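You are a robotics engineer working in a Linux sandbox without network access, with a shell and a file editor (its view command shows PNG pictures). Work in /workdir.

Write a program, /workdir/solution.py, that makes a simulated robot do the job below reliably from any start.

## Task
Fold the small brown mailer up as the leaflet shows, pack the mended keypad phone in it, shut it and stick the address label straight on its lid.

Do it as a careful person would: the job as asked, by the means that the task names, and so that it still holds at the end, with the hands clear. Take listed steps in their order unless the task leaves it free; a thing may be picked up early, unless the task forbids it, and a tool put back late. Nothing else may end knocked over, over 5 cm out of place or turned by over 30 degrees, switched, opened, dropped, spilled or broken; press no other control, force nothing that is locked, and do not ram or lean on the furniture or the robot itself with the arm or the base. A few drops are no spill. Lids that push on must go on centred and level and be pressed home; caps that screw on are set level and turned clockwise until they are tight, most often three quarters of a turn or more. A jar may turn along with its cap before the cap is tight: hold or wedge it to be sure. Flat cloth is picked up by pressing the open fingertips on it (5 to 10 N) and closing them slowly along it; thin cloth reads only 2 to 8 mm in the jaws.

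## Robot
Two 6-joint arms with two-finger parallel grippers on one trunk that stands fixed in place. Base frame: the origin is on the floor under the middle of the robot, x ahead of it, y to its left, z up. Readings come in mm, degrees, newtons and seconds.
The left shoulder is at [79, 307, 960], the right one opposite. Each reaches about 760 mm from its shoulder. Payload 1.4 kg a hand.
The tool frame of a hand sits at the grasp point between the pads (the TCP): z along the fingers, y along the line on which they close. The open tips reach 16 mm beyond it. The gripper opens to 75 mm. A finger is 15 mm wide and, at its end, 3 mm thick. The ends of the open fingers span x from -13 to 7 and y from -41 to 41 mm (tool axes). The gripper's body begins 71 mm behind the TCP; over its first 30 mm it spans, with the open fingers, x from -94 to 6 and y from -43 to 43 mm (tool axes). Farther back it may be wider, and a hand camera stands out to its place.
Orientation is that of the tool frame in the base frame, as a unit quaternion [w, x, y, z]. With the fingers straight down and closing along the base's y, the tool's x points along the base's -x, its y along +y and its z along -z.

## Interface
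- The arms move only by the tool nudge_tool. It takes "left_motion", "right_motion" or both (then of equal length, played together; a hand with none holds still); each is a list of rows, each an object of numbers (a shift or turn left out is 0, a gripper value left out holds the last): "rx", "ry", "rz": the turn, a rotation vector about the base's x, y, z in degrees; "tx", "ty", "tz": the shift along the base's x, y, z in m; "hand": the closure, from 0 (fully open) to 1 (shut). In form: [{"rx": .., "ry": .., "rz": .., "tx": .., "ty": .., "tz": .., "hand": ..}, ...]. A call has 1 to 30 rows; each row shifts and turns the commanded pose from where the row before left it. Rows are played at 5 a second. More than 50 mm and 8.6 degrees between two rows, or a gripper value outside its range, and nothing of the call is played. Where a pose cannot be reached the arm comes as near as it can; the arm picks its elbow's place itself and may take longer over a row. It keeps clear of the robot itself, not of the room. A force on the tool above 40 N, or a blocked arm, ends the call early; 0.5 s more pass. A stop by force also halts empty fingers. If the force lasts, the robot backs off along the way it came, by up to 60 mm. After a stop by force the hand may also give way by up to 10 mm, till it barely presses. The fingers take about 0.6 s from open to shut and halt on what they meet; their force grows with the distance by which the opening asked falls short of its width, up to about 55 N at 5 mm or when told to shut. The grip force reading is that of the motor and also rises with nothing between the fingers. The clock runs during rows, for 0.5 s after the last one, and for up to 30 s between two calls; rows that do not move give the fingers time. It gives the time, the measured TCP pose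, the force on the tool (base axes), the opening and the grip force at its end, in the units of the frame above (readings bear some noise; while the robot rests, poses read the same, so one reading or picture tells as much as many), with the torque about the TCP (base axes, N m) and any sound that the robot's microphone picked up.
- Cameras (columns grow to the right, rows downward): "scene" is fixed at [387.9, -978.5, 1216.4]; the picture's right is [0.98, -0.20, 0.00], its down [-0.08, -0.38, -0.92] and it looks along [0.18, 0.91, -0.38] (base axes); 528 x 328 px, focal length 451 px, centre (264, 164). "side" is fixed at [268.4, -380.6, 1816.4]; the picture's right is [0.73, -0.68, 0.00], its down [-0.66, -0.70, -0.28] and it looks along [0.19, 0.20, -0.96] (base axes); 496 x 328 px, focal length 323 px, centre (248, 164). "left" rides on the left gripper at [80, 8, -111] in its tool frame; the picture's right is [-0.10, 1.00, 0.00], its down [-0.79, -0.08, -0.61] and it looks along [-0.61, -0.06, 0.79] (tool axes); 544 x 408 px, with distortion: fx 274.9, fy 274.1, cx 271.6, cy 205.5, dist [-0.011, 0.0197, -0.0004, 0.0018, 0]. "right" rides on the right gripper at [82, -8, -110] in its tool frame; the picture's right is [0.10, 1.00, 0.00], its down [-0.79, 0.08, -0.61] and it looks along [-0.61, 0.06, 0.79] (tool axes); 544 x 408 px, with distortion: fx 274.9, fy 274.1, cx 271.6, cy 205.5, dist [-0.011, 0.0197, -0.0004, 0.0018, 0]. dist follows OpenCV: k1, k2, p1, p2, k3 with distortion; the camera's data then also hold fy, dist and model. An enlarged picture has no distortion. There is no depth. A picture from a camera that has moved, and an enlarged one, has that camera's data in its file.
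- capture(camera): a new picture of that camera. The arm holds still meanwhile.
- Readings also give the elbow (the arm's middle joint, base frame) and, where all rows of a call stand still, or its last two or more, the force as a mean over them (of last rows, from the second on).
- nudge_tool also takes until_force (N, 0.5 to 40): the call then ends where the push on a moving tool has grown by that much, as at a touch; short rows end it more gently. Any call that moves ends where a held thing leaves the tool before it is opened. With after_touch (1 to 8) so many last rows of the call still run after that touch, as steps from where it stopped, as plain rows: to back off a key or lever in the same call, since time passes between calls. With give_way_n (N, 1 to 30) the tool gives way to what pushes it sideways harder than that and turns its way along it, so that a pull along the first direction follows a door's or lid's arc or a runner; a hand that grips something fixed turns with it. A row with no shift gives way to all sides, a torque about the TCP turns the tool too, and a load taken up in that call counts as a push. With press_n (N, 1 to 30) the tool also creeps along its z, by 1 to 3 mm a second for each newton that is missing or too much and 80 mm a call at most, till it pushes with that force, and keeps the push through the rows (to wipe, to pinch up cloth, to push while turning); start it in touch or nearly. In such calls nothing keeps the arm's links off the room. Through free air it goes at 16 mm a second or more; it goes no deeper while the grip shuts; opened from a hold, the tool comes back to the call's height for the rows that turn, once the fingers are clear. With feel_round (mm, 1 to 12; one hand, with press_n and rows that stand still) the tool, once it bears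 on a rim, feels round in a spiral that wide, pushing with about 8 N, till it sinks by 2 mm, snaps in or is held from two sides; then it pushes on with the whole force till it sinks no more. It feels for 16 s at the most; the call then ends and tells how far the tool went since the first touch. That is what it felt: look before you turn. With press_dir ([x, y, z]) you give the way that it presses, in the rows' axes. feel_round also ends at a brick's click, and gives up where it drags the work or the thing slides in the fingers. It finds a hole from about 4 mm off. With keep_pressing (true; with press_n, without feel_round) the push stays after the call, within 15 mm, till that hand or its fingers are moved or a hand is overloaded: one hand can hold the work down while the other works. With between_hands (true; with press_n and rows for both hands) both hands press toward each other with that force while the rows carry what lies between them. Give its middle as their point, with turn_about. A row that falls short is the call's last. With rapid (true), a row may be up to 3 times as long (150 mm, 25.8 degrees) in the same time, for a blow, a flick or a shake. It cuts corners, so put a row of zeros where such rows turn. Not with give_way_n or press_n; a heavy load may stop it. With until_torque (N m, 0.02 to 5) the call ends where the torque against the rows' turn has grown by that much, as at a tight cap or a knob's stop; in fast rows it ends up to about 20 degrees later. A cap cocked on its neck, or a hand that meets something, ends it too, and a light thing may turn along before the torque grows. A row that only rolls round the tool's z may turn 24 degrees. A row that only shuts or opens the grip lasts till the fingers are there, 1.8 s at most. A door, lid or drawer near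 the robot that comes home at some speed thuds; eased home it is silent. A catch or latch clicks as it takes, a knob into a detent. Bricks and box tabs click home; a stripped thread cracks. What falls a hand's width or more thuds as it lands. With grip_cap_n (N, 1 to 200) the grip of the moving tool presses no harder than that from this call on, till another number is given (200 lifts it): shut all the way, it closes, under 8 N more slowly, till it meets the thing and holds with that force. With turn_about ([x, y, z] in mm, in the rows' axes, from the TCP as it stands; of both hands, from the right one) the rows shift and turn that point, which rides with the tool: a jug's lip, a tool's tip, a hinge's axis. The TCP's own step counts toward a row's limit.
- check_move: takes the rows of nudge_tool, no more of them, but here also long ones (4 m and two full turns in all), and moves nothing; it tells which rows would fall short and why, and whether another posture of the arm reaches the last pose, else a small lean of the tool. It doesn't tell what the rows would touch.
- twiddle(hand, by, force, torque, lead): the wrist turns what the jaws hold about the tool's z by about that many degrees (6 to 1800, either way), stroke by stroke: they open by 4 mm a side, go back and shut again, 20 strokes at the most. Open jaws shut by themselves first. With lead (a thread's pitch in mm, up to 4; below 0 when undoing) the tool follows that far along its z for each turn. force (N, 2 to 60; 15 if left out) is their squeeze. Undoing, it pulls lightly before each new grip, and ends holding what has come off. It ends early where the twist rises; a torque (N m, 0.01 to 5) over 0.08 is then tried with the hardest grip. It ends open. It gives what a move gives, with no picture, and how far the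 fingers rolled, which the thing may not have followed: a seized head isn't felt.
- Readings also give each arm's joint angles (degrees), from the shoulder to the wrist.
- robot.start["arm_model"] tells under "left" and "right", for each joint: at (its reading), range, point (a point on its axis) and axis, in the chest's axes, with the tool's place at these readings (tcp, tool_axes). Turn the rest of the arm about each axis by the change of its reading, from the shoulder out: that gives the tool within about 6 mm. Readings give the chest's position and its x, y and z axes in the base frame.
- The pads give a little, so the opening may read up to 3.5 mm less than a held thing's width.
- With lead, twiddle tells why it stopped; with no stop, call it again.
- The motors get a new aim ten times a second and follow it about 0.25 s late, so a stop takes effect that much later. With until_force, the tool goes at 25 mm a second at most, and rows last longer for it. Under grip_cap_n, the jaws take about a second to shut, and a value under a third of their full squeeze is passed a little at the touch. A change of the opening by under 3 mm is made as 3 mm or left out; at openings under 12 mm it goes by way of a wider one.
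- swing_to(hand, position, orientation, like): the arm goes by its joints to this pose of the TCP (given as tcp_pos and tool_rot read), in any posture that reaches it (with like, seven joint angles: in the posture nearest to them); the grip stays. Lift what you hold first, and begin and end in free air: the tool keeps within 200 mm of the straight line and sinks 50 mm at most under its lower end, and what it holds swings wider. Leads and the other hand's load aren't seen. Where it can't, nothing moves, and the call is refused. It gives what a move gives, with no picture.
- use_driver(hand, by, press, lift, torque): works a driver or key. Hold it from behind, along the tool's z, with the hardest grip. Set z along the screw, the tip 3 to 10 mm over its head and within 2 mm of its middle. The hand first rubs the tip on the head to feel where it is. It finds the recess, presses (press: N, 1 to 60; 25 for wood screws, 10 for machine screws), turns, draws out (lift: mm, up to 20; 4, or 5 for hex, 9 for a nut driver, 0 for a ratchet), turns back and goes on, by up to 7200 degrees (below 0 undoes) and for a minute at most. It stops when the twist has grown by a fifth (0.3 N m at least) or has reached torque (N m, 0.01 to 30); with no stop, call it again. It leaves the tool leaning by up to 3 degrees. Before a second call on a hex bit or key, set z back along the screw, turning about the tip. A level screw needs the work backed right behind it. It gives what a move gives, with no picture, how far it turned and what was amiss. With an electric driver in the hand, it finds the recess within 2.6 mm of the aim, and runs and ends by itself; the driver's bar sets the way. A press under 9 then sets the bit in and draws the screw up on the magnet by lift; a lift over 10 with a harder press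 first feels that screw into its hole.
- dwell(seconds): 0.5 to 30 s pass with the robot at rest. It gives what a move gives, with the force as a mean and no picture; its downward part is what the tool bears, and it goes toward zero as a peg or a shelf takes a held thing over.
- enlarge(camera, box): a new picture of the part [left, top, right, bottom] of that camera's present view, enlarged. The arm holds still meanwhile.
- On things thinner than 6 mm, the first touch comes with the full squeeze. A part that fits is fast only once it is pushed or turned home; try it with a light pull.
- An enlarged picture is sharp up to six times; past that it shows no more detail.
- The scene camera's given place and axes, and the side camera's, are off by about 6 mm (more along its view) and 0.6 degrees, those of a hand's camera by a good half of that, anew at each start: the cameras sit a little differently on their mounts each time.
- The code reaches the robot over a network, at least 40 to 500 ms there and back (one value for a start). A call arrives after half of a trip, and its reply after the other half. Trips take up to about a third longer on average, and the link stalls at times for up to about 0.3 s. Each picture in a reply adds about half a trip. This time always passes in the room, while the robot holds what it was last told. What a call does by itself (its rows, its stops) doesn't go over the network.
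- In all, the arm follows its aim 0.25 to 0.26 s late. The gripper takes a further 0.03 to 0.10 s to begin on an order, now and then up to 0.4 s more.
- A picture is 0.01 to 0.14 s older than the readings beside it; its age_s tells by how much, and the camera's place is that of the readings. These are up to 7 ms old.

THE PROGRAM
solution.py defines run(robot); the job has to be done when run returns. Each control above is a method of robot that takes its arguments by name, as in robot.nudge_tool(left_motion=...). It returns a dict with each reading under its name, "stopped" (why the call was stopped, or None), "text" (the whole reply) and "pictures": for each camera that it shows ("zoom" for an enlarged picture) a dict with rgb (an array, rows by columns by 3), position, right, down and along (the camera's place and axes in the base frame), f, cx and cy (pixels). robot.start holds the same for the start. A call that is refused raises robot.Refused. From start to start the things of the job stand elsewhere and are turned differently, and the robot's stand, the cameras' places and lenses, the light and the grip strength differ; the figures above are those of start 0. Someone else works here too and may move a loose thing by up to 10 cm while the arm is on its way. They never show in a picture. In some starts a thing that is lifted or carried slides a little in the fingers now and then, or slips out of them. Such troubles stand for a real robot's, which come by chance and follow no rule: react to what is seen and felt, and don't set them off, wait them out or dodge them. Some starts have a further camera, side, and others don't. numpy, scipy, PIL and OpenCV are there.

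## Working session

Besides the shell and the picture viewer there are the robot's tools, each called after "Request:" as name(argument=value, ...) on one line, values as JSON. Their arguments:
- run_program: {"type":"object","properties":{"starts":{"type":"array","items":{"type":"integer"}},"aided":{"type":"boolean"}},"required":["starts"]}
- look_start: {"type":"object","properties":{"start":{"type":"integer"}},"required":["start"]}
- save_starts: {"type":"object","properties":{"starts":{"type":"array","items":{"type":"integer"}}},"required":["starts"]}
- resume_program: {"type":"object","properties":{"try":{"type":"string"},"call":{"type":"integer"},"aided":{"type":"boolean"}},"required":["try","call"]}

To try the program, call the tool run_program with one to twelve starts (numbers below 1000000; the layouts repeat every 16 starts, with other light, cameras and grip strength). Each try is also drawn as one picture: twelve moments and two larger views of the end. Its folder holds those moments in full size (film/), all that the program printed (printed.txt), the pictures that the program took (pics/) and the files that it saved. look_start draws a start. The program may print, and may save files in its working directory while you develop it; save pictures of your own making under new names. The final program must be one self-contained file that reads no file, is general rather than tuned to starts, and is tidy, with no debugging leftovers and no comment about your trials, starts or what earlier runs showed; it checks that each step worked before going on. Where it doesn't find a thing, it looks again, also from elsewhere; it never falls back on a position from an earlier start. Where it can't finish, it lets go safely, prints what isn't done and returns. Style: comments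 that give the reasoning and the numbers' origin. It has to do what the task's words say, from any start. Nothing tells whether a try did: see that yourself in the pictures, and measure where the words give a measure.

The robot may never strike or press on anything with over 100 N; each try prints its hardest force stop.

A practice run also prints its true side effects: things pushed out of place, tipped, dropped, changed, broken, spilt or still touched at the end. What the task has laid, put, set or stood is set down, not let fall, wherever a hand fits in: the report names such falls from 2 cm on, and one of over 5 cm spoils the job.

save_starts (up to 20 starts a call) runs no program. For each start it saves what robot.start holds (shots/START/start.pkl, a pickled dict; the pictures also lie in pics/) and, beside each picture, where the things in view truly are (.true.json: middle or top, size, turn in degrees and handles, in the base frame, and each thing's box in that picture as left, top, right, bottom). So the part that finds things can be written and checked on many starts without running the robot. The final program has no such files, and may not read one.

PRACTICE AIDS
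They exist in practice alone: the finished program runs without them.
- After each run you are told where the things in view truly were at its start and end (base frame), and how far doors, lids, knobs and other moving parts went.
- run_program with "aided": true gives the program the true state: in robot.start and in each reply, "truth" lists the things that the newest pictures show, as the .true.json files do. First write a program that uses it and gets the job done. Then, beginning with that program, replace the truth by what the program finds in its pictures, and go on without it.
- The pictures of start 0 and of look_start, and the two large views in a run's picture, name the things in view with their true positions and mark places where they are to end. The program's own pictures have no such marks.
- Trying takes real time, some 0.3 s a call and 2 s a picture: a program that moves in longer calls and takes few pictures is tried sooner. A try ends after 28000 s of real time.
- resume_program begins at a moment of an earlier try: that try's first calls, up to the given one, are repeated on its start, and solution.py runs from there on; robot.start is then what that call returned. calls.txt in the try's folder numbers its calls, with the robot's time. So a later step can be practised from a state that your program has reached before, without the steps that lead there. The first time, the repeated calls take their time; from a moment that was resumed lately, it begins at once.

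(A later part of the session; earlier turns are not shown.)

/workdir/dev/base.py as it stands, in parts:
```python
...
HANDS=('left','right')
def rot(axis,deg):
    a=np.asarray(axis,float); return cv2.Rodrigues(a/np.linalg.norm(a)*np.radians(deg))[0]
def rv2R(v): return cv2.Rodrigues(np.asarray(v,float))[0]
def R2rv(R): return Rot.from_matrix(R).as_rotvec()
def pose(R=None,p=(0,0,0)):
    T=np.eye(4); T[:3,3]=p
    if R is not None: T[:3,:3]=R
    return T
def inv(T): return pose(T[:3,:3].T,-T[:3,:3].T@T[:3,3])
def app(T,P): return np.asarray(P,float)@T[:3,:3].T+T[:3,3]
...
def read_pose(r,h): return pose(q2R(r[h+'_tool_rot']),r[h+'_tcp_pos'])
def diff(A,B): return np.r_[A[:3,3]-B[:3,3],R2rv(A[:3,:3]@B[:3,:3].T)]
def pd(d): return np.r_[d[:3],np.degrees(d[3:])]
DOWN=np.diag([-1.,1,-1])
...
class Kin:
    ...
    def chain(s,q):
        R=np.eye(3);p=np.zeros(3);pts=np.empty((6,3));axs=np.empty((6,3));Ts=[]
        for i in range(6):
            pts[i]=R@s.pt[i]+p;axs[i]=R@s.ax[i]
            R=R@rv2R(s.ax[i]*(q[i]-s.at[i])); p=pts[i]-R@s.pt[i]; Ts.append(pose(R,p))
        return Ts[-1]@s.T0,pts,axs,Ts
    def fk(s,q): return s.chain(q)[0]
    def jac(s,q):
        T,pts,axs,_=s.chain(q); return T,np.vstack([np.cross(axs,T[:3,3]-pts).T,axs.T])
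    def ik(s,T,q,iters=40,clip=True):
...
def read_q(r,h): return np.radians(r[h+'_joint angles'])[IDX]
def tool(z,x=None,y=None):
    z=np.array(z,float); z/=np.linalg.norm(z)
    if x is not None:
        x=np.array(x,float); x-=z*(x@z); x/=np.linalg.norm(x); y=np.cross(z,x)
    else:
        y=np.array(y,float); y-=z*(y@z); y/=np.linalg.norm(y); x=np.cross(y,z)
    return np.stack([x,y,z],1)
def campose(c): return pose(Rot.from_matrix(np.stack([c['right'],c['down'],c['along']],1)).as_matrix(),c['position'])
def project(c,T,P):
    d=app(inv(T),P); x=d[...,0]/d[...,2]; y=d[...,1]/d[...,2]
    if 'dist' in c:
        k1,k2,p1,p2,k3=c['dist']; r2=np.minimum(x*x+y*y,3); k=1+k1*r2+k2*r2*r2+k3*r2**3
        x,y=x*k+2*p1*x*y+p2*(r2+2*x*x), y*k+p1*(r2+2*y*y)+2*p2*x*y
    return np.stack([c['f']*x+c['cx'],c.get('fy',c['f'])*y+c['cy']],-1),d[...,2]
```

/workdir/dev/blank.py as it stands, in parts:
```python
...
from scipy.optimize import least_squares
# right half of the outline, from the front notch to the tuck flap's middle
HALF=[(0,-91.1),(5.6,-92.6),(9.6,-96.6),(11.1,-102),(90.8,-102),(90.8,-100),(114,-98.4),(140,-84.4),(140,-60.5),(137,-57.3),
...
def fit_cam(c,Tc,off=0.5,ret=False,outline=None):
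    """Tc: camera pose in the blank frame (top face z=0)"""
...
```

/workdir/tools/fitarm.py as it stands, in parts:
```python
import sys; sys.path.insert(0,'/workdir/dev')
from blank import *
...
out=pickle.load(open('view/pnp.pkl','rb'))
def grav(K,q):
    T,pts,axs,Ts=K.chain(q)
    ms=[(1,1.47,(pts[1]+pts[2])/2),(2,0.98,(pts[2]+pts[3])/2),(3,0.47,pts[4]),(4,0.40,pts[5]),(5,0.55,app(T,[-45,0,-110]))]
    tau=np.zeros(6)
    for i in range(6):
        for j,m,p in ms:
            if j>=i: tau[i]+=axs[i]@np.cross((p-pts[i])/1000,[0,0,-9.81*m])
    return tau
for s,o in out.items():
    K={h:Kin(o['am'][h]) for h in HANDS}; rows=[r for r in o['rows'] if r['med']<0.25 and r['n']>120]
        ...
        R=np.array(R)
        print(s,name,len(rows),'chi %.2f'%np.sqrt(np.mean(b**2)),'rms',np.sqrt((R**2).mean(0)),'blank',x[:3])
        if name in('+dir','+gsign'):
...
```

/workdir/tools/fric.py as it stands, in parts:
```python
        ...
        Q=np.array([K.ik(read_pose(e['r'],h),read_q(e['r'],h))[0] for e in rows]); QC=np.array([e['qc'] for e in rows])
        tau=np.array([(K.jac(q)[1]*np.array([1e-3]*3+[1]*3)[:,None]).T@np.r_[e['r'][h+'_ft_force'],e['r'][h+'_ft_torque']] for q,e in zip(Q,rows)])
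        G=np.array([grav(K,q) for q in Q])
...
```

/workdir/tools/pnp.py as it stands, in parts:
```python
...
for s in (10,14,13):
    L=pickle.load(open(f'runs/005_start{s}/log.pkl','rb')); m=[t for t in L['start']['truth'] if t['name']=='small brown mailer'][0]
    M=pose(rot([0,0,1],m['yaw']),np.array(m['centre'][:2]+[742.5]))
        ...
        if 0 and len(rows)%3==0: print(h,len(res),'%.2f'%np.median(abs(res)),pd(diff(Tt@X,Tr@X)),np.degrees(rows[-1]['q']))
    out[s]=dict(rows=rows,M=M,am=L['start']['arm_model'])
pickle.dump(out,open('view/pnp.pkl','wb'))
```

```bash
cd /workdir; cat > tools/fitarm2.py <<'E'
import sys; sys.path.insert(0,'/workdir/dev')
exec(open('tools/fitarm.py').read().split('for s,o in out')[0])
for s,o in out.items():
    K={h:Kin(o['am'][h]) for h in HANDS}; rows=[r for r in o['rows'] if r['med']<0.25 and r['n']>120]
    for r in rows:
        r['qf']=K[r['h']].ik(r['tcp'],r['q'],clip=False)[0]; r['X']=inv(r['tcp'])@r['Tr']; r['g']=grav(K[r['h']],r['qf']); r['dir']=np.clip((r['qc']-r['qf'])/np.radians([.3,.8,.8,.5,.6,.5]),-1,1)
    X={h:pose(Rot.from_matrix([r['X'][:3,:3] for r in rows if r['h']==h]).mean().as_matrix(),np.mean([r['X'][:3,3] for r in rows if r['h']==h],0)) for h in HANDS}
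    for name,use in (('fixedblank',(0,0,0,0)),('+base',(1,0,0,0)),('+sin',(0,1,0,0)),('+links',(0,0,1,0)),('+scale',(0,0,0,1)),('all',(1,1,1,1))):
        NP=6*10
        x=np.zeros(3+2*NP); sig=np.r_[.5,.5,.4,np.tile(np.r_[[2]*6,3,3,3,.4,.4,.4,[.5]*6,[.2]*6,np.array([5,5,5,1,1,1])*use[0],[1*use[1]]*12,[2*use[2]]*12,use[3]*1.,[0]*5],2)]+1e-6
        for it in range(4):
            A=[];b=[];R=[];W=[]
            M=o['M']@pose(rot([0,0,1],x[2]),[x[0],x[1],0])
            for r in rows:
                k=HANDS.index(r['h']); p=x[3:].reshape(2,-1,6)[k]; f={0:1,2:r['g'],3:r['dir'],5:np.sin(r['qf']),6:np.cos(r['qf'])-1}
                q=r['qf']+np.radians(sum(p[n]*f[n] for n in f)); Bs=pose(rv2R(np.radians(p[4,3:])),p[4,:3]); O=pose(None,K[r['h']].pt[0]); Bs=O@Bs@inv(O)
                T,J=K[r['h']].jac(q); Ts=K[r['h']].chain(q)[3]; JL=np.hstack([Ts[i][:3,:3] for i in (1,2,3,4)])
                T=Bs@T; T[:3,3]+=JL@p[7:9].ravel(); Xc=X[r['h']]@pose(rv2R(np.radians(p[1,3:])),p[1,:3]); C=T@Xc; Tc=r['Tc'].copy(); vd=Tc[:3,2]*Tc[2,3]/-Tc[2,2]; Tc[:3,3]+=vd*p[9,0]/100; Cm=M@Tc
                def local(J,p0):
                    return np.vstack([C[:3,:3].T@(J[:3]+np.cross(J[3:].T,C[:3,3]-p0).T),C[:3,:3].T@J[3:]*200])
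                Jq=local(J,T[:3,3])*np.pi/180; Aj=np.zeros((6,len(x))); B=Aj[:,3+NP*k:3+NP*(k+1)]
                for n in f: B[:,6*n:6*n+6]=Jq*f[n]
                B[:,6:12]=np.diag([1,1,1]+[200*np.pi/180]*3); B[:,24:30]=local(np.diag([1,1,1]+[np.pi/180]*3),O[:3,3]); B[:3,42:54]=C[:3,:3].T@JL; B[:3,54]=-C[:3,:3].T@M[:3,:3]@vd/100
                JM=np.zeros((6,3));JM[:3,:2]=M[:3,:2];JM[5,2]=np.pi/180; Aj[:,:3]=-local(JM,M[:3,3])
                D=inv(C)@Cm; e=np.r_[D[:3,3],R2rv(D[:3,:3])*200]
                cov=np.linalg.inv(r['info'])*0.6**2+Jq@Jq.T*0.05**2+np.eye(6)*.1**2; Lw=np.linalg.inv(np.linalg.cholesky(cov))
                A.append(Lw@Aj);b.append(Lw@e); d=diff(Cm@inv(Xc),T); R.append(pd(d))
            A=np.vstack(A+[np.diag(1/sig)]);b=np.concatenate(b+[-x/sig]); x=x+np.linalg.lstsq(A,b,rcond=None)[0]
        R=np.array(R)
        print(s,name,len(rows),'chi %.2f'%np.sqrt(np.sum(b**2)/len(rows)/6),'rms',np.sqrt((R**2).mean(0)),'blank',x[:3])
        if name in('all',):
            for i in range(2): print('    ',*[x[3:].reshape(2,-1,6)[i][k] for k in (0,4,5,6,7,8,9)])
E
time python3 tools/fitarm2.py
```

```text
10 fixedblank 60 chi 1.56 rms [0.55 0.51 1.   0.14 0.13 0.15] blank [2.55 0.23 0.03]
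10 +base 60 chi 0.89 rms [0.45 0.4  0.21 0.07 0.07 0.1 ] blank [ 0.05 -0.03  0.12]
10 +sin 60 chi 1.39 rms [0.54 0.52 0.9  0.12 0.11 0.14] blank [2.2  0.42 0.03]
10 +links 60 chi 1.20 rms [0.48 0.52 0.41 0.12 0.1  0.15] blank [ 0.72 -0.42  0.19]
10 +scale 60 chi 1.53 rms [0.55 0.5  1.   0.14 0.12 0.15] blank [2.76 0.58 0.02]
10 all 60 chi 0.78 rms [0.39 0.37 0.18 0.06 0.07 0.08] blank [ 0.05 -0.02  0.11]
     [-0.03  0.29 -0.19 -1.26 -0.94  2.43] [ 0.23  2.5   0.26  0.2  -1.18  0.03] [-0.13  0.25  0.37  0.34  0.43  0.01] [ 0.23 -0.27 -0.11  0.16  0.62 -0.05] [-0.09  0.21 -0.51  0.    0.27 -0.26] [-0.34  0.03  0.05 -0.69  0.51 -0.3 ] [-0.28  0.   -0.    0.    0.    0.  ]
     [ 0.28  0.12 -0.48 -0.34  1.34 -3.45] [ 1.55  2.39 -1.6   0.02 -1.01  0.12] [0.18 0.09 0.18 0.55 0.05 0.03] [ 0.38 -0.12 -0.2   0.43  0.39  0.1 ] [ 0.07  0.01 -0.6   0.26 -0.11  0.  ] [-0.19  0.17  0.33 -0.29 -0.03  1.49] [-0.2  0.   0.   0.   0.   0. ]
14 fixedblank 60 chi 1.87 rms [0.67 0.64 1.   0.12 0.14 0.13] blank [-7.93  4.22  2.14]
14 +base 60 chi 0.86 rms [0.31 0.34 0.21 0.08 0.07 0.09] blank [-0.04  0.02  0.61]
14 +sin 60 chi 1.68 rms [0.54 0.58 0.91 0.12 0.13 0.11] blank [-6.71  3.63  2.05]
14 +links 60 chi 1.36 rms [0.51 0.65 0.5  0.11 0.11 0.13] blank [-3.96  0.79  1.76]
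14 +scale 60 chi 1.85 rms [0.72 0.63 1.04 0.12 0.14 0.14] blank [-7.36  3.91  2.05]
14 all 60 chi 0.74 rms [0.26 0.29 0.19 0.07 0.06 0.07] blank [-0.03  0.02  0.59]
     [ 0.05 -0.28  0.26  1.95 -0.9   0.52] [10.46  0.36 -1.55  0.16 -0.77  0.01] [-0.24  0.04 -0.34  0.83  0.7  -0.02] [ 0.13  0.18  0.13  0.88  0.42 -0.14] [-0.09  0.49 -0.73  0.94 -0.61  0.45] [ 0.16  0.22  0.04 -0.21 -0.11  1.3 ] [-0.06 -0.    0.    0.   -0.   -0.  ]
     [ 0.24 -0.07 -0.58 -3.75  0.48  4.  ] [-11.55  -3.77   1.98   0.    -0.71   0.12] [-0.25 -0.02  0.05  0.51 -0.04 -0.04] [-0.12  0.13 -0.27  0.3   0.53 -0.13] [ 0.04 -0.05 -1.99 -0.71 -0.37 -0.81] [-0.13 -0.12 -0.25 -0.17 -0.02 -0.39] [0.1 0.  0.  0.  0.  0. ]
13 fixedblank 59 chi 1.70 rms [0.55 0.57 1.12 0.15 0.14 0.16] blank [ 1.01 -3.26 -0.69]
13 +base 59 chi 0.89 rms [0.42 0.34 0.19 0.08 0.07 0.11] blank [-0.01 -0.13 -0.24]
13 +sin 59 chi 1.50 rms [0.56 0.54 1.03 0.12 0.13 0.15] blank [ 0.74 -2.75 -0.64]
13 +links 59 chi 1.35 rms [0.43 0.48 0.49 0.14 0.1  0.16] blank [ 1.59 -3.95 -0.78]
13 +scale 59 chi 1.68 rms [0.55 0.61 1.1  0.15 0.14 0.16] blank [ 0.56 -3.06 -0.64]
13 all 59 chi 0.71 rms [0.32 0.28 0.17 0.06 0.06 0.07] blank [-0.01 -0.12 -0.23]
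     [ 0.97  0.14 -0.45 -0.61  2.66 -1.13] [ 2.8  -1.61 -0.91 -0.15 -0.93 -0.27] [-0.23  0.36  0.16  0.92  0.45  0.02] [-0.08 -0.07 -0.12  0.95  0.64 -0.04] [ 0.01  0.05 -0.43  0.56 -0.15 -0.07] [-0.09  0.08  0.69  0.08  0.54  0.06] [-0.03 -0.    0.   -0.   -0.    0.  ]
     [-0.76  0.2  -0.15  1.38 -1.74 -0.3 ] [ 8.52 -2.32 -2.46  0.   -1.27 -0.11] [0.27 0.11 0.05 0.94 0.35 0.05] [ 0.55 -0.07 -0.26  1.12  0.59 -0.04] [ 0.1   0.04  0.09 -0.27 -0.1   0.36] [-0.08 -0.03 -1.25 -0.15  0.13 -0.57] [-0.27  0.    0.    0.    0.    0.  ]
real	0m3.400s
user	0m6.316s
sys	0m0.080s
```

```bash
cd /workdir; cat > tools/fitarm3.py <<'E'
import sys; sys.path.insert(0,'/workdir/dev')
exec(open('tools/fitarm.py').read().split('for s,o in out')[0])
G=[];DD=[]
for name,gs,ds,g0,d0,ntrain in (('plain',0,0,0,0,30),('free',1,1,0,0,30),('dirfix',0,0,0,1,30),('both',0,0,1,1,30),('both8',0,0,1,1,8),('plain8',0,0,0,0,8),('both6',0,0,1,1,6),('both12',0,0,1,1,12)):
  RR=[]
  for s,o in out.items():
   for h in HANDS:
    K=Kin(o['am'][h]); rows=[r for r in o['rows'] if r['med']<0.25 and r['n']>120 and r['h']==h]
    for r in rows:
        if 'qf' not in r: r['qf']=K.ik(r['tcp'],r['q'],clip=False)[0]; r['X']=inv(r['tcp'])@r['Tr']; r['g']=grav(K,r['qf']); r['dir']=np.clip((r['qc']-r['qf'])/np.radians([.3,.8,.8,.5,.6,.5]),-1,1)
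    X=pose(Rot.from_matrix([r['X'][:3,:3] for r in rows]).mean().as_matrix(),np.mean([r['X'][:3,3] for r in rows],0))
    x0=np.zeros(30); x0[12:18]=g0*np.array([0,.03,.08,.45,.3,0]); x0[18:24]=d0*np.array([-.15,-.07,-.04,-.04,-.04,-.04]); x=x0.copy()
    sig=np.r_[[2]*6,3,3,3,.4,.4,.4,[.5*gs]*6,[.2*ds]*6,10,10,5,1,1,1]+1e-6; M=o['M']
    for it in range(4):
        A=[];b=[];R=[]
        for n_,r in enumerate(rows):
            p=x.reshape(-1,6); f={0:1,2:r['g'],3:r['dir']}
            q=r['qf']+np.radians(sum(p[n]*f[n] for n in f)); Bs=pose(rv2R(np.radians(p[4,3:])),p[4,:3]); O=pose(None,K.pt[0]); Bs=O@Bs@inv(O)
            T,J=K.jac(q); T=Bs@T; Xc=X@pose(rv2R(np.radians(p[1,3:])),p[1,:3]); C=T@Xc; Cm=M@r['Tc']
            def local(J,p0): return np.vstack([C[:3,:3].T@(J[:3]+np.cross(J[3:].T,C[:3,3]-p0).T),C[:3,:3].T@J[3:]*200])
            Jq=local(J,T[:3,3])*np.pi/180; B=np.zeros((6,len(x)))
            for n in f: B[:,6*n:6*n+6]=Jq*f[n]
            B[:,6:12]=np.diag([1,1,1]+[200*np.pi/180]*3); B[:,24:30]=local(np.diag([1,1,1]+[np.pi/180]*3),O[:3,3])
            D=inv(C)@Cm; e=np.r_[D[:3,3],R2rv(D[:3,:3])*200]
            cov=np.linalg.inv(r['info'])*0.6**2+Jq@Jq.T*0.05**2+np.eye(6)*.1**2; Lw=np.linalg.inv(np.linalg.cholesky(cov))
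            if n_<ntrain: A.append(Lw@B);b.append(Lw@e)
            if n_>=ntrain or ntrain==30: R.append(pd(diff(Cm@inv(Xc),T)))
        A=np.vstack(A+[np.diag(1/sig)]);b=np.concatenate(b+[(x0-x)/sig]); x=x+np.linalg.lstsq(A,b,rcond=None)[0]
    RR+=R
    if name=='free': G.append(x[12:18]);DD.append(x[18:24])
    if name.startswith('both') and s==10: print('    ',name,x[6:12],x[24:30])
  print(name,np.sqrt((np.array(RR)**2).mean(0)))
print(np.array(G));print(np.array(DD))
E
time python3 tools/fitarm3.py
```

```text
plain [0.68 0.61 0.4  0.14 0.11 0.14]
free [0.4  0.36 0.2  0.08 0.07 0.1 ]
dirfix [0.51 0.49 0.32 0.12 0.1  0.1 ]
     both [ 0.05  2.76  4.83 -0.15 -0.1  -0.06] [ 0.36  3.86  1.11  0.35 -0.82 -0.14]
     both [-2.79 -1.02 -5.71  0.13  0.01 -0.11] [ 0.75  2.92 -1.17 -0.18 -0.74  0.11]
both [0.41 0.37 0.27 0.09 0.08 0.1 ]
     both8 [-0.04  3.41  4.06 -0.11 -0.07 -0.15] [ 0.34  3.31  0.39  0.33 -0.94  0.06]
     both8 [-2.99 -1.44 -4.86  0.23 -0.02 -0.06] [ 0.69  2.14  0.55 -0.03 -0.85  0.09]
both8 [0.64 0.49 0.37 0.12 0.11 0.12]
plain8 [0.98 0.7  0.48 0.18 0.15 0.16]
     both6 [-0.27  3.29  3.91 -0.14 -0.08 -0.15] [ 0.59  3.27  0.74  0.32 -0.92  0.06]
     both6 [-2.76 -2.05 -4.09  0.28  0.   -0.06] [ 0.65  1.35  0.11  0.02 -0.95  0.09]
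both6 [0.63 0.49 0.38 0.13 0.11 0.11]
     both12 [-0.15  3.28  4.52 -0.12 -0.07 -0.13] [ 0.11  3.5   1.21  0.29 -0.9   0.07]
     both12 [-2.86 -1.39 -5.06  0.2  -0.02 -0.08] [ 0.71  2.51  0.47 -0.11 -0.79  0.09]
both12 [0.47 0.44 0.35 0.11 0.09 0.11]
[[-0.    0.04 -0.1   0.79  0.95 -0.07]
 [ 0.    0.04  0.02  0.54  0.65 -0.03]
 [-0.    0.06 -0.07  0.76  0.62 -0.04]
 [ 0.    0.03 -0.08  0.58  0.79 -0.02]
 [-0.    0.05 -0.09  0.78  1.07 -0.03]
 [ 0.    0.06 -0.07  0.89  1.16 -0.05]]
[[-0.15 -0.06 -0.05 -0.02 -0.05  0.01]
 [-0.16 -0.08 -0.04 -0.02 -0.06 -0.04]
 [-0.15 -0.09 -0.02  0.   -0.06 -0.01]
 [-0.18 -0.03 -0.04 -0.02 -0.04 -0.03]
 [-0.18 -0.07 -0.03 -0.03 -0.06 -0.03]
 [-0.17 -0.08 -0.04 -0.06 -0.08 -0.06]]
real	0m2.823s
user	0m2.902s
sys	0m0.052s
```

```bash
cd /workdir; cat > dev/rig.py <<'E'
from blank import *
TABLE=740.; CARD=2.5
RAD=np.pi/180
SAG=np.array([0,.045,-.07,.72,.85,0])*RAD
SLACK=np.array([-.165,-.07,-.04,-.02,-.06,-.03])*RAD
BAND=np.array([.2,1.0,.95,.75,.7,.6])*RAD
KP=np.array([80,80,80,10,10,10.])
TIP=np.array([0,0,16.])
def interp(A,B,n):
    d=diff(B,A); return [pose(rv2R(d[3:]*k/n)@A[:3,:3],A[:3,3]+d[:3]*k/n) for k in range(1,n+1)]
def line(A,B,step=30,turn=6):
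    d=diff(B,A); return interp(A,B,int(max(1,np.ceil(np.linalg.norm(d[:3])/step),np.ceil(np.linalg.norm(d[3:])/RAD/turn))))
def at(R,p,pt=TIP): return pose(R,np.asarray(p,float)-R@np.asarray(pt,float))
class Arm:
    def __init__(s,name,st):
        s.name=name; s.kin=Kin(st['arm_model'][name]); s.side=1 if name=='left' else -1
        s.q=s.kin.ik(read_pose(st,name),read_q(st,name),clip=False)[0]
        s.qc=s.q.copy(); s.Tc=read_pose(st,name)
        s.X=inv(s.Tc)@campose(st['pictures'][name])
        s.x=np.zeros(18); s.x[16]=-0.9; s.setcal(s.x)
        s.bias=np.zeros(6); s.band=BAND.copy(); s.P=np.tile(np.diag([.4,.2])**2*RAD**2,(6,1,1)); s.extra=np.zeros(6)
        s.dir=np.zeros(6); s.goal=s.pose(); s.qg=s.q.copy(); s.width=st[name+'_width']; s.grip=0.
    def setcal(s,x):
        s.x=x; O=pose(None,s.kin.pt[0]); s.base=O@pose(rv2R(x[15:18]*RAD),x[12:15])@inv(O); s.zero=x[:6]*RAD; s.mount=s.X@pose(rv2R(x[9:12]*RAD),x[6:9])
    def gravity(s,q):
        T,pts,axs,_=s.kin.chain(q)
        c=np.array([(pts[1]+pts[2])/2,(pts[2]+pts[3])/2,pts[4],pts[5],app(T,[-45,0,-110])]); m=np.array([1.47,.98,.47,.40,.55])
        d=((c[None]-pts[:,None])*(m*(np.arange(1,6)>=np.arange(6)[:,None]))[...,None]).sum(1)/1000
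        return -9.81*(axs[:,0]*d[:,1]-axs[:,1]*d[:,0])
    def bend(s,q,qc): return SAG*s.gravity(q)+SLACK*np.clip((qc-q)/BAND,-1,1)
    def pose(s): return s.base@s.kin.fk(s.q+s.zero+s.bend(s.q,s.qc))
    def tip(s): return app(s.pose(),TIP)
    def solve(s,T,seed):
        o=s.zero+SAG*s.gravity(seed); q,e=s.kin.ik(inv(s.base)@T,seed+o); return q-s.zero-SAG*s.gravity(q),e
    def bandat(s,q):
        d=s.band.copy(); d[1]+=0.13*RAD*(abs(s.gravity(q)[1])-7); return d
    def plan(s,path,forces):
        qs=s.q.copy(); sg=s.dir.copy(); q=s.qg; out=[]; s.moved=np.zeros(6); s.worst=0
        for T,F in zip(path,forces):
            q,e=s.solve(T,q); s.worst=max(s.worst,e); dq=q-SLACK*np.sign(q-qs)*0-qs; mv=np.abs(dq)>0.12*RAD
            s.moved=np.where(mv&(np.sign(dq)!=sg),0,s.moved)+np.abs(dq)*mv
            sg=np.where(mv,np.sign(dq),sg); qs=np.where(mv,q,qs)
            J=s.kin.jac(q)[1]
            out.append(q+s.bias+s.extra+sg*(s.bandat(q)*0.9-SLACK)+(J[:3].T@F)/1000/KP)
        s.dir=sg; s.qg=q; s.goal=path[-1]
        return out
    def read(s,r):
        s.q0=s.q; s.q=s.kin.ik(read_pose(r,s.name),read_q(r,s.name),clip=False)[0]; s.width=r[s.name+'_width']; s.force=np.array(r[s.name+'_ft_force'])
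    def learn(s):
        d=s.bandat(s.q)
        for i in range(6):
            s.P[i]+=np.diag([.12,.03])**2*RAD**2
            if s.moved[i]>0.8*RAD:
                H=np.array([1,s.dir[i]]); k=s.P[i]@H/(H@s.P[i]@H+(.2*RAD)**2); e=s.qc[i]-s.q[i]-s.bias[i]-s.dir[i]*d[i]
                e=np.clip(e,-RAD,RAD); s.bias[i]+=k[0]*e; s.band[i]+=k[1]*e; s.P[i]-=np.outer(k,H@s.P[i])
class Rig:
    def __init__(s,robot):
        s.robot=robot; st=robot.start; s.arms={h:Arm(h,st) for h in HANDS}; s.calls=0; s.last=st; s.left=s.arms['left']; s.right=s.arms['right']
    def __getstate__(s): return {k:v for k,v in s.__dict__.items() if k not in('robot',)}
    def call(s,name,**kw):
        r=getattr(s.robot,name)(**kw); s.calls+=1
        if 'left_tcp_pos' in r:
            s.last=r
            for a in s.arms.values(): a.read(r)
        return r
    def capture(s,cam):
        r=s.call('capture',camera=cam); s.truth=r.get('truth'); return r['pictures'][cam]
    def play(s,paths,grip={},force={},free=True,rest=1,**kw):
        """paths: hand -> list of true tool poses; grip: hand -> opening mm (or list); force: hand -> N the tip exerts (or list)"""
        n=max(len(p) for p in paths.values()); cmd={}; gr={}
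        for h,p in paths.items():
            a=s.arms[h]; p=list(p)+[p[-1]]*(n-len(p)); F=np.array(force.get(h,[0,0,0]),float); F=np.tile(F,(n,1)) if F.ndim==1 else np.vstack([F]+[F[-1:]]*(n-len(F)))
            qs=a.plan(p,F); cmd[h]=[a.Tc]+[a.kin.fk(q) for q in qs]; a.qc=qs[-1]
            if a.worst>2: log('  !! %s short by %.0f'%(h,a.worst))
            g=grip.get(h); g=[a.grip]*n if g is None else [1-g/75]*n if np.isscalar(g) else [1-v/75 for v in list(g)+[g[-1]]*(n-len(g))]
            gr[h]=np.clip(g,0,1); a.grip=gr[h][-1]; a.Tc=cmd[h][-1]
        rows={h:[] for h in paths}
        for k in range(n):
            ds={h:diff(cmd[h][k+1],cmd[h][k]) for h in paths}
            m=int(max(max(np.ceil(np.linalg.norm(d[:3])/49),np.ceil(np.linalg.norm(d[3:])/RAD/8.5),1) for d in ds.values()))
            for h,d in ds.items():
                rows[h]+=[dict(zip(('tx','ty','tz','rx','ry','rz','hand'),map(float,np.r_[d[:3]/m/1000,d[3:]/RAD/m,gr[h][k]])))]*m
        for h in paths: rows[h]+=[{'hand':float(gr[h][-1])}]*rest
        N=len(rows[h])
        for k in range(0,N,30):
            r=s.call('nudge_tool',**{h+'_motion':rows[h][k:k+30] for h in paths},**kw)
            if r['stopped']: log('  !! stopped',r['stopped']); break
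        if free and not r['stopped']:
            for h in paths: s.arms[h].learn()
        return r
    def move(s,goals,step=30,turn=6,**kw):
        return s.play({h:line(s.arms[h].goal,T,step,turn) for h,T in goals.items()},**kw)
    def err(s,h,pt=TIP):
        a=s.arms[h]; return app(a.pose(),pt)-app(a.goal,pt)
    def settle(s,hands,tol=1.2,n=4,mask=(1,1,1),force={},**kw):
        for _ in range(n):
            todo=[h for h in hands if np.linalg.norm(s.err(h)*mask)>tol]
            if not todo: return True
            for h in todo:
                a=s.arms[h]; e=a.qg-SLACK*a.dir-a.q
                a.extra+=np.where(e*a.dir>0,e,0)
            s.play({h:[s.arms[h].goal] for h in todo},free=False,force=force,**kw)
        return False
    def views(s,h,M,n=7,seed=0):
        a=s.arms[h]; rng=np.random.default_rng(seed); c=app(M,[0,30,0]); out=[]; cand=[]
        while len(cand)<60:
            az=rng.uniform(-30,110)*-a.side; R=rot([0,0,1],az)@rot([0,1,0],-rng.uniform(-15,45))@rot([1,0,0],rng.uniform(-30,30))@DOWN
            al=R@np.array([-0.45,0,0.89]); p=c+[*rng.uniform(-40,40,2),0]-al*rng.uniform(200,290)/-al[2]-R@np.array([80,0,-111.])
            if p[2]<860 or p[0]<200 or p[0]>520 or p[1]*a.side>330: continue
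            T=pose(R,p); q,e=a.solve(T,a.q)
            if e>1 or np.min(np.minimum(q-a.kin.lim[:,0],a.kin.lim[:,1]-q))<0.15: continue
            cand.append((T,q))
        Q=np.array([q for _,q in cand]); Q=(Q-Q.mean(0))/Q.std(0); pick=[int(np.argmax((Q**2).sum(1)))]
        while len(pick)<n: pick.append(int(np.argmax(np.min([((Q-Q[k])**2).sum(1) for k in pick],0))))
        pick.sort(key=lambda k:cand[k][1][5])
        return [cand[k][0] for k in pick]
    def calibrate(s,M):
        obs=[]
        for h,a in s.arms.items():
            for T in s.views(h,M):
                s.move({h:T},step=40,turn=7,grip={h:0},rest=2); c=s.capture(h)
                Tc,med,n=fit_cam(c,inv(M)@a.pose()@a.mount)
                if med<0.3 and n>100: obs.append((a,a.q+a.bend(a.q,a.qc),Tc,fit_cam.info))
                else: log('  bad view',h,med,n)
            s.home([h])
        M=s.solve_cal(M,obs); return M
    def solve_cal(s,M0,obs):
        sig=np.r_[2,2,1,np.tile(np.r_[[2]*6,3,3,3,.3,.3,.3,10,10,5,1,1,1],2)]; x0=np.zeros(39); x0[3+16]=x0[21+16]=-0.9; x=x0.copy()
        for it in range(4):
            M=M0@pose(rot([0,0,1],x[2]),[x[0],x[1],0]); A=[];b=[];R=[]
            for k,a in enumerate(s.arms.values()): a.setcal(x[3+18*k:21+18*k].copy())
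            for a,q,Tc,info in obs:
                T,J=a.kin.jac(q+a.zero); T=a.base@T; C=T@a.mount
                def local(J,p0): return np.vstack([C[:3,:3].T@(J[:3]+np.cross(J[3:].T,C[:3,3]-p0).T),C[:3,:3].T@J[3:]*200])
                Jq=local(J,T[:3,3])*RAD; B=np.zeros((6,39)); k=3+18*HANDS.index(a.name); unit=np.diag([1,1,1,RAD,RAD,RAD])
                B[:,k:k+18]=np.hstack([Jq,np.diag([1,1,1]+[200*RAD]*3),local(unit,a.kin.pt[0])])
                JM=np.zeros((6,3));JM[:3,:2]=M[:3,:2];JM[5,2]=RAD; B[:,:3]=-local(JM,M[:3,3])
                D=inv(C)@M@Tc; e=np.r_[D[:3,3],R2rv(D[:3,:3])*200]
                Lw=np.linalg.inv(np.linalg.cholesky(np.linalg.inv(info)*.36+Jq@Jq.T*.05**2+np.eye(6)*.01))
                A.append(Lw@B);b.append(Lw@e);R.append(pd(diff(M@Tc@inv(a.mount),T)))
            x=x+np.linalg.lstsq(np.vstack(A+[np.diag(1/sig)]),np.concatenate(b+[(x0-x)/sig]),rcond=None)[0]
        for a in s.arms.values(): a.goal=a.pose(); a.qg=a.q.copy(); log('cal',a.name,a.x)
        log('cal rms',np.round(np.sqrt((np.array(R)**2).mean(0)),2).tolist(),len(obs))
        return M
    def home(s,hands=HANDS):
        s.move({h:pose(s.arms[h].goal[:3,:3],np.r_[s.arms[h].goal[:2,3],max(s.arms[h].goal[2,3],920)]) for h in hands},step=40,rest=0)
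        s.move({h:pose(DOWN,[280,s.arms[h].side*400,980]) for h in hands},step=45,turn=7)
LOG=[]
def log(*a):
    with open('log.txt','a') as f: print(*a,file=f)
def save(rig,name,**kw):
    pickle.dump((rig,kw),open(f'ck_{name}.pkl','wb')); log('== checkpoint',name,'call',rig.calls,'t',rig.last['t'])
def load(robot,path):
    rig,kw=pickle.load(open(path,'rb')); rig.robot=robot; return rig,kw
def true_mailer(truth):
    m=[t for t in truth if t['name']=='small brown mailer'][0]
    return pose(rot([0,0,1],m['yaw']),m['centre'][:2]+[TABLE+CARD])
def fit_fixed(c,M):
    """fixed camera's pose in the world from the flat blank"""
    return M@fit_cam(c,inv(M)@campose(c))[0]
E
cat > solution.py <<'E'
import sys; sys.path.insert(0,'/workdir/dev')
from rig import *
def run(robot):
    g=Rig(robot); M=true_mailer(robot.start['truth'])
    g.home(); M=g.calibrate(M); save(g,'cal',M=M)
    rng=np.random.default_rng(0); a=g.right; h='right'
    R=rot([0,0,1],30)@rot([0,1,0],-20)@DOWN
    g.move({h:at(R,app(M,[30,0,60]))})
    for i in range(14):
        T=at(R,app(M,[30,0,60])+rng.uniform(-1,1,3)*(30 if i<8 else 8)); a.extra*=0
        g.move({h:T},step=10); e=g.err(h); c=g.calls; g.settle([h],tol=1); log('err',e,'then',g.err(h),g.calls-c,a.bias/RAD,a.band/RAD)
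    a.extra*=0
    g.move({h:at(R,app(M,[30,0,10]))},step=10);g.settle([h])
    D=[]
    for z in (7,4,2,0,-2,-4):
        g.move({h:at(R,app(M,[30,0,z]))},step=10,free=False); log('down',z,app(inv(M),a.tip()),a.force)
    for F in ([0,0,-4],[0,0,-8],[0,0,-12],[0,0,-16],[3,0,-16],[0,3,-16],[-3,0,-16],[0,-3,-16],[0,0,-16],[0,0,-8]):
        r=g.play({h:[a.goal]*2},force={h:F},free=False,rest=3); J=a.kin.jac(a.q)[1]
        tau=J[:3].T@a.force/1000+J[3:].T@np.array(r[h+'_ft_torque']); D.append(np.r_[a.qc-a.q,tau])
        log(F,app(inv(M),a.tip()),a.force,r[h+'_ft_torque'],(a.qc-a.q)/RAD,np.round(tau,2).tolist())
    g.move({h:at(R,app(M,[30,0,60]))},free=False)
E
```

```text
(no output)
```

Request:
run_program(starts=[10], aided=true)

```text
start 10: the program ran to its end; ended at 157 s after 120 calls; force stops 0; side effects: none; picture: runs/006_start10/film.png
truly, at the start (base frame, mm): small brown mailer middle [401.0, 29.0, 741.0], turned -82.0 degrees; mended keypad phone middle [525.0, 246.0, 748.0], turned -43.0 degrees; small brown mailer inside top [405.0, 29.0, 743.0], turned -82.0 degrees; address label middle [524.0, -251.0, 815.0], turned -97.0 degrees; small brown mailer left inner wall middle [376.0, 199.0, 741.0], turned to 0.0 degrees (shut 90.0, open 0.0); small brown mailer left wall top middle [380.0, 172.0, 741.0], turned to 0.0 degrees (shut 90.0, open 0.0); label feeder middle [562.0, -256.0, 777.0], turned -97.0 degrees; small brown mailer left front ear middle [309.0, 130.0, 741.0], turned to -0.0 degrees (shut 90.0, open 0.0); small brown mailer left outer wall middle [384.0, 145.0, 741.0], turned to 0.0 degrees (shut 90.0, open 0.0); small brown mailer right inner wall middle [425.0, -141.0, 741.0], turned to 0.0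 degrees (shut 90.0, open 0.0); small brown mailer right front ear middle [341.0, -94.0, 741.0], turned to -0.0 degrees (shut 90.0, open 0.0); small brown mailer right wall top middle [421.0, -115.0, 741.0], turned to 0.0 degrees (shut 90.0, open 0.0); small brown mailer left back ear middle [461.0, 151.0, 741.0], turned to 0.0 degrees (shut 90.0, open 0.0)
truly, at the end (base frame, mm): small brown mailer middle [401.0, 29.0, 742.0], turned -82.0 degrees; mended keypad phone middle [525.0, 246.0, 748.0], turned -43.0 degrees; small brown mailer inside top [405.0, 29.0, 743.0], turned -82.0 degrees; address label middle [524.0, -251.0, 815.0], turned -97.0 degrees; small brown mailer front wall middle [324.0, 18.0, 741.0], turned to 0.0 degrees (shut 90.0, open 0.0); small brown mailer right outer wall middle [417.0, -88.0, 742.0], turned to 0.0 degrees (shut 90.0, open 0.0); small brown mailer back wall middle [478.0, 40.0, 742.0], turned to -0.0 degrees (shut 90.0, open 0.0); small brown mailer right front ear middle [341.0, -94.0, 742.0], turned to 0.0 degrees (shut 90.0, open 0.0); small brown mailer right wall top middle [421.0, -115.0, 742.0], turned to -0.0 degrees (shut 90.0, open 0.0); small brown mailer right back ear middle [493.0, -73.0, 742.0], turned to 0.0 degrees (shut 90.0, open 0.0); small brown mailer right inner wall middle [425.0, -141.0, 742.0], turned to -0.0 degrees (shut 90.0, open 0.0); small brown mailer left outer wall middle [384.0, 145.0, 742.0], turned to 0.0 degrees (shut 90.0, open 0.0); small brown mailer left front ear middle [309.0, 130.0, 741.0], turned to 0.0 degrees (shut 90.0, open 0.0); small brown mailer lid middle [554.0, 50.0, 742.0], turned to -0.0 degrees (shut 90.0, open 0.0); small brown mailer left back ear middle [461.0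, 151.0, 742.0], turned to 0.0 degrees (shut 90.0, open 0.0); small brown mailer right lid wing middle [569.0, -48.0, 742.0], turned to 0.0 degrees (shut 90.0, open 0.0)
truly, parts that move: small brown mailer left inner wall turns from 90 (shut) to 0 (open) degrees: 0 at the start, 0 to 0 on the way, 0 at the end; small brown mailer left wall top turns from 90 (shut) to 0 (open) degrees: 0 at the start, 0 to 0 on the way, 0 at the end; small brown mailer left front ear turns from 90 (shut) to 0 (open) degrees: -0 at the start, -0 to -0 on the way, 0 at the end; small brown mailer left outer wall turns from 90 (shut) to 0 (open) degrees: 0 at the start, 0 to 0 on the way, 0 at the end; small brown mailer right inner wall turns from 90 (shut) to 0 (open) degrees: 0 at the start, 0 to 0 on the way, -0 at the end; small brown mailer right front ear turns from 90 (shut) to 0 (open) degrees: -0 at the start, -0 to -0 on the way, 0 at the end; small brown mailer right wall top turns from 90 (shut) to 0 (open) degrees: 0 at the start, 0 to 0 on the way, -0 at the end; small brown mailer left back ear turns from 90 (shut) to 0 (open) degrees: 0 at the start, 0 to 0 on the way, 0 at the end
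```

```bash
cd /workdir; cat $(ls -d runs/* | tail -1)/log.txt
```

```text
cal left [-0.4  0.1  1.3 -1.4 -1.1  2.2 -0.   2.7  4.6 -0.1 -0.1 -0.1  0.4  1.7  0.6  0.1 -1.1  0. ]
cal right [ 0.3 -0.1  0.5  0.1  1.  -3.5 -2.8 -2.2 -5.   0.1  0.  -0.   1.7  2.7 -1.6 -0.1 -0.9  0.1]
cal rms [0.27, 0.23, 0.3, 0.06, 0.06, 0.09] 14
== checkpoint cal call 34 t 50.4
err [-2.3  2.6  1.9] then [-1.4  0.4 -1.3] 4 [-0.  -0.  -0.4  0.1 -0.2  0.1] [0.1 1.  0.9 0.8 0.9 0.7]
err [-0.  -1.5 -2.7] then [ 0.  -0.7 -0.1] 1 [ 0.1 -0.  -0.5  0.2 -0.1  0. ] [0.1 1.  0.9 0.9 0.9 0.7]
err [-2.   1.6  0.2] then [ 0.3 -1.5 -2.1] 4 [-0.   0.  -0.6  0.3 -0.   0. ] [0.1 1.  0.9 0.9 0.9 0.7]
err [-1.   0.5 -0.5] then [ 0.3 -0.3  0.3] 4 [-0.1 -0.1 -0.5  0.3 -0.   0.1] [0.2 1.  0.9 0.9 0.9 0.7]
err [ 2.1  0.4 -0.3] then [ 0.7 -0.2  1. ] 4 [-0.  -0.1 -0.4  0.4  0.1  0.2] [0.1 1.  1.  0.9 0.8 0.7]
err [ 1.1 -1.1  2. ] then [-1.5 -0.  -0.8] 4 [ 0.  -0.2 -0.4  0.2  0.   0.1] [0.2 1.  1.  0.9 0.8 0.7]
err [0.2 1.2 2.1] then [-1.  -1.3 -0.8] 4 [-0.  -0.2 -0.3  0.1 -0.1  0. ] [0.2 1.  1.  0.9 0.8 0.7]
err [ 0.6 -1.8 -2.1] then [-0.3 -0.1  1.5] 4 [ 0.1 -0.1 -0.5  0.3 -0.1  0.1] [0.2 1.  1.  1.  0.8 0.7]
err [-0.3  1.6  2.5] then [-3.3 -1.7 -2.3] 4 [-0.  -0.1 -0.3  0.3 -0.1  0. ] [0.2 1.  1.  1.  0.8 0.7]
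err [-1.8 -1.1  1.6] then [-1.8 -2.7 -3.4] 4 [-0.  -0.1 -0.2  0.3 -0.1  0. ] [0.2 1.  1.  1.  0.8 0.7]
err [-1.7 -1.5 -2.2] then [-1.1 -0.9 -2.5] 4 [-0.  -0.1 -0.3  0.2 -0.1  0. ] [0.2 1.  0.9 1.  0.8 0.7]
err [ 1.6 -0.1  1.5] then [-0.3 -1.  -0. ] 4 [-0.  -0.1 -0.  -0.  -0.1  0. ] [0.2 1.  0.9 0.9 0.8 0.7]
err [-2.3 -1.5 -3.6] then [1.  0.4 0.9] 4 [-0.1 -0.1 -0.3  0.2 -0.1 -0.2] [0.2 1.  0.9 1.  0.8 0.7]
err [0.2 1.5 1.1] then [0.9 0.1 0.9] 4 [-0.1 -0.1 -0.2  0.1 -0.1 -0.2] [0.2 1.  0.9 1.  0.8 0.7]
down 7 [28.5  0.2  8.5] [ 0.4 -0.5  2.5]
down 4 [30.5 -1.3  4.2] [-0.8 -1.2  1.3]
down 2 [29.7 -0.5  3.1] [-1.2 -0.1  2.8]
down 0 [29.7 -0.5  3. ] [-1.1  0.9  4. ]
down -2 [29.6 -0.5  2.8] [0.4 1.1 5. ]
down -4 [29.5 -0.5  2.6] [0.1 0.5 6.6]
[0, 0, -4] [30.  -1.2  1.9] [ 0.1  0.5 10.6] [-0.12, 0.06, 0.02] [-0.4  3.1  1.5 -1.  -0.9  0.2] [0.16, -4.52, -2.63, -0.41, -0.05, -0.0]
[0, 0, -8] [29.9 -1.6  1.3] [-0.2  0.9 15.2] [-0.17, 0.01, 0.01] [-0.4  4.3  2.   0.2 -0.8  0.2] [0.37, -6.51, -3.77, -0.61, -0.08, 0.02]
[0, 0, -12] [30.3 -1.8  0.6] [-0.6 -0.4 18.3] [-0.06, 0.05, -0.04] [-0.4  5.4  2.8  1.1 -0.7 -0.9] [0.0, -7.64, -4.11, -0.49, -0.06, 0.06]
[0, 0, -16] [30.7 -2.4 -0.2] [-1.   0.4 21.6] [-0.13, 0.01, -0.1] [-0.4  6.7  3.2  2.3 -0.6 -0.8] [0.33, -9.07, -4.97, -0.66, -0.12, 0.14]
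[3, 0, -16] [31.  -1.   0.2] [-6.9 -3.6 20.5] [-0.06, -0.04, 0.01] [-1.   6.   1.8 -1.8  1.1 -0. ] [0.84, -7.28, -2.03, 1.04, -0.31, -0.0]
[0, 3, -16] [29.3 -2.6  0.2] [-0.2 -3.1 23. ] [-0.16, 0.07, 0.02] [ 0.7  6.   3.7 -1.5 -2.4  0.9] [-0.96, -9.28, -4.57, -0.2, 0.32, -0.12]
[-3, 0, -16] [31.3 -5.8 -1.8] [ 1.8  0.3 23.4] [-0.12, -0.07, 0.04] [-0.   6.6  4.4  4.2 -0.8  0.5] [-0.4, -10.26, -6.18, -1.19, 0.18, -0.06]
[0, -3, -16] [33.6 -4.3 -2. ] [-0.1  3.1 23.2] [0.02, 0.08, 0.05] [-1.1  6.7  3.9  4.3  2.8 -0.4] [1.12, -10.23, -6.27, -1.28, -0.55, 0.13]
[0, 0, -16] [30.7 -2.4 -0.5] [-0.8  1.3 23.9] [-0.15, 0.01, 0.0] [-0.4  6.4  3.8  1.7 -0.5  0.2] [0.68, -10.19, -5.79, -0.89, -0.25, 0.07]
[0, 0, -8] [29.6 -1.9  1.2] [-0.4 -0.1 15.8] [-0.11, -0.04, 0.03] [-0.5  4.2  2.2  0.  -0.7  0.2] [0.12, -6.68, -3.68, -0.51, -0.0, -0.03]
```

```bash
cd /workdir; cat >> dev/rig.py <<'E'
SHORT={'right ':'R','left ':'L','front ':'f','back ':'b','inner wall':'in','outer wall':'out','wall top':'top','lid wing':'wing','tuck flap':'tuck'}
def angles(g,tag='',cams=('side',)):
    A={};m=None
    for c in cams:
        g.capture(c)
        for t in g.truth or []:
            if 'now' in t:
                n=t['name'][19:]
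                for k,v in SHORT.items(): n=n.replace(k,v)
                A[n]=int(t['now'])
            if t['name']=='small brown mailer': m=t
    log('   [%s #%d]'%(tag,g.calls),m and (m['centre'],m['yaw'],m['tilt']),' '.join('%s=%d'%kv for kv in sorted(A.items()) if abs(kv[1])>0),'| seen',len(A))
    return A
def zoom(g,cam,P,half):
    c=g.cams[cam]; uv=project(c,campose(c),np.array(P,float))[0]; H,W=c['rgb'].shape[:2]; w=half*W/H
    u=np.clip(uv[0],w,W-w); v=np.clip(uv[1],half,H-half)
    r=g.call('enlarge',camera=cam,box=[int(u-w),int(v-half),int(u+w),int(v+half)]); g.truth=r.get('truth'); return r['pictures']['zoom']
E
sed -i 's/^TABLE=740.; CARD=2.5/TABLE=740.; CARD=3./; s/s.calls=0; s.last=st;/s.calls=0; s.last=st; s.cams={k:v for k,v in st["pictures"].items() if k not in HANDS};/' dev/rig.py
cat > solution.py <<'E'
import sys; sys.path.insert(0,'/workdir/dev')
from rig import *
def run(robot):
    g,kw=load(robot,'/workdir/runs/006_start10/ck_cal.pkl'); M=kw['M']
    g.cams={k:v for k,v in pickle.load(open('/workdir/shots/10/start.pkl','rb'))['pictures'].items() if k not in HANDS}
    Rm=M[:3,:3]
    def P(R,p,pt=TIP): return M@at(R,p,pt)
    def tip(h,pt=TIP): return app(inv(M)@g.arms[h].pose(),pt)
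    RL=tool([0.45,0.1,-1],x=[-0.3,-1,0])
    g.move({'left':P(RL,[-50,10,60])},grip={'left':0})
    g.move({'left':P(RL,[-50,10,2])},step=15)
    g.play({'left':[g.left.goal]*2},force={'left':[0,0,-8]},free=False); log('hold',tip('left'),g.left.force)
    RR=tool([-0.15,0.45,-1],y=[0,1,0])
    if RR[0,0]<0: RR=RR@np.diag([-1,-1,1])
    sg=-np.sign(RR[1,1]); F=np.array([0,sg*37.5,16])
    g.move({'right':P(RR,[50,-115,60],F)},grip={'right':75})
    g.move({'right':P(RR,[50,-112,4],F)},step=12)
    g.move({'right':P(RR,[50,-112,-4],F)},step=4,free=False,force={'right':[0,0,-1]}); log('down',tip('right',F),g.right.force)
    g.move({'right':P(RR,[50,-102,-4],F)},step=4,free=False,force={'right':Rm@[0,3,-1]}); log('edge',tip('right',F),g.right.force)
    zoom(g,'scene',app(M,[50,-90,20]),35); angles(g)
    for th in (5,10,15,20,30,45,60):
        p=[50,-54-48*np.cos(th*RAD),-3+48*np.sin(th*RAD)]
        g.move({'right':P(RR,p,F)},step=4,free=False,force={'right':Rm@[0,3 if th<25 else 1,0.5]}); log(th,np.array(p),tip('right',F),g.right.force)
        zoom(g,'scene',app(M,[50,-90,20]),35); angles(g)
    g.move({'right':P(RR,[50,-125,40],F)},step=10,free=False); angles(g)
E
```

```text
(no output)
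```

Request:
resume_program(try="006_start10", call=34, aided=true)

```text
start 10: the program ran to its end; ended at 80 s after 32 calls; force stops 0; side effects: post box is still touched; picture: runs/007_start10/film.png
truly, at the start (base frame, mm): small brown mailer middle [401.0, 29.0, 741.0], turned -82.0 degrees; mended keypad phone middle [525.0, 246.0, 748.0], turned -43.0 degrees; small brown mailer inside top [405.0, 29.0, 743.0], turned -82.0 degrees; address label middle [524.0, -251.0, 815.0], turned -97.0 degrees; small brown mailer left inner wall middle [376.0, 199.0, 741.0], turned to 0.0 degrees (shut 90.0, open 0.0); small brown mailer left wall top middle [380.0, 172.0, 741.0], turned to 0.0 degrees (shut 90.0, open 0.0); label feeder middle [562.0, -256.0, 777.0], turned -97.0 degrees; small brown mailer left front ear middle [309.0, 130.0, 741.0], turned to -0.0 degrees (shut 90.0, open 0.0); small brown mailer left outer wall middle [384.0, 145.0, 741.0], turned to 0.0 degrees (shut 90.0, open 0.0); small brown mailer right inner wall middle [425.0, -141.0, 741.0], turned to 0.0 degrees (shut 90.0, open 0.0); small brown mailer right front ear middle [341.0, -94.0, 741.0], turned to -0.0 degrees (shut 90.0, open 0.0); small brown mailer right wall top middle [421.0, -115.0, 741.0], turned to 0.0 degrees (shut 90.0, open 0.0); small brown mailer left back ear middle [461.0, 151.0, 741.0], turned to 0.0 degrees (shut 90.0, open 0.0)
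truly, at the end (base frame, mm): small brown mailer middle [403.0, 28.0, 741.0], turned -81.0 degrees; mended keypad phone middle [525.0, 246.0, 748.0], turned -43.0 degrees; small brown mailer inside top [407.0, 29.0, 743.0], turned -81.0 degrees; address label middle [524.0, -251.0, 815.0], turned -97.0 degrees; small brown mailer left outer wall middle [384.0, 144.0, 742.0], turned to 0.0 degrees (shut 90.0, open 0.0); small brown mailer front wall middle [327.0, 15.0, 742.0], turned to 0.0 degrees (shut 90.0, open 0.0); small brown mailer left wall top middle [380.0, 171.0, 742.0], turned to -0.0 degrees (shut 90.0, open 0.0); small brown mailer left back ear middle [460.0, 152.0, 742.0], turned to 0.0 degrees (shut 90.0, open 0.0); small brown mailer back wall middle [480.0, 41.0, 742.0], turned to 0.0 degrees (shut 90.0, open 0.0); small brown mailer right front ear middle [346.0, -96.0, 742.0], turned to 0.0 degrees (shut 90.0, open 0.0); small brown mailer left front ear middle [309.0, 127.0, 742.0], turned to 0.0 degrees (shut 90.0, open 0.0); small brown mailer left inner wall middle [375.0, 198.0, 742.0], turned to -0.0 degrees (shut 90.0, open 0.0); small brown mailer right outer wall middle [422.0, -88.0, 742.0], turned to 0.0 degrees (shut 90.0, open 0.0); small brown mailer right wall top middle [427.0, -115.0, 742.0], turned to -0.0 degrees (shut 90.0, open 0.0); small brown mailer left lid wing middle [541.0, 151.0, 742.0], turned to 0.0 degrees (shut 90.0, open 0.0); small brown mailer lid middle [556.0, 53.0, 742.0], turned to -0.0 degrees (shut 90.0, open 0.0)
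truly, parts that move: small brown mailer left inner wall turns from 90 (shut) to 0 (open) degrees: 0 at the start, 0 to 0 on the way, -0 at the end; small brown mailer left wall top turns from 90 (shut) to 0 (open) degrees: 0 at the start, 0 to 0 on the way, -0 at the end; small brown mailer left front ear turns from 90 (shut) to 0 (open) degrees: -0 at the start, -0 to -0 on the way, 0 at the end; small brown mailer left outer wall turns from 90 (shut) to 0 (open) degrees: 0 at the start, 0 to 0 on the way, 0 at the end; small brown mailer right inner wall turns from 90 (shut) to 0 (open) degrees: 0 at the start, 0 to 0 on the way, -0 at the end; small brown mailer right front ear turns from 90 (shut) to 0 (open) degrees: -0 at the start, -0 to -0 on the way, 0 at the end; small brown mailer right wall top turns from 90 (shut) to 0 (open) degrees: 0 at the start, 0 to 0 on the way, -0 at the end; small brown mailer left back ear turns from 90 (shut) to 0 (open) degrees: 0 at the start, 0 to 0 on the way, 0 at the end
```

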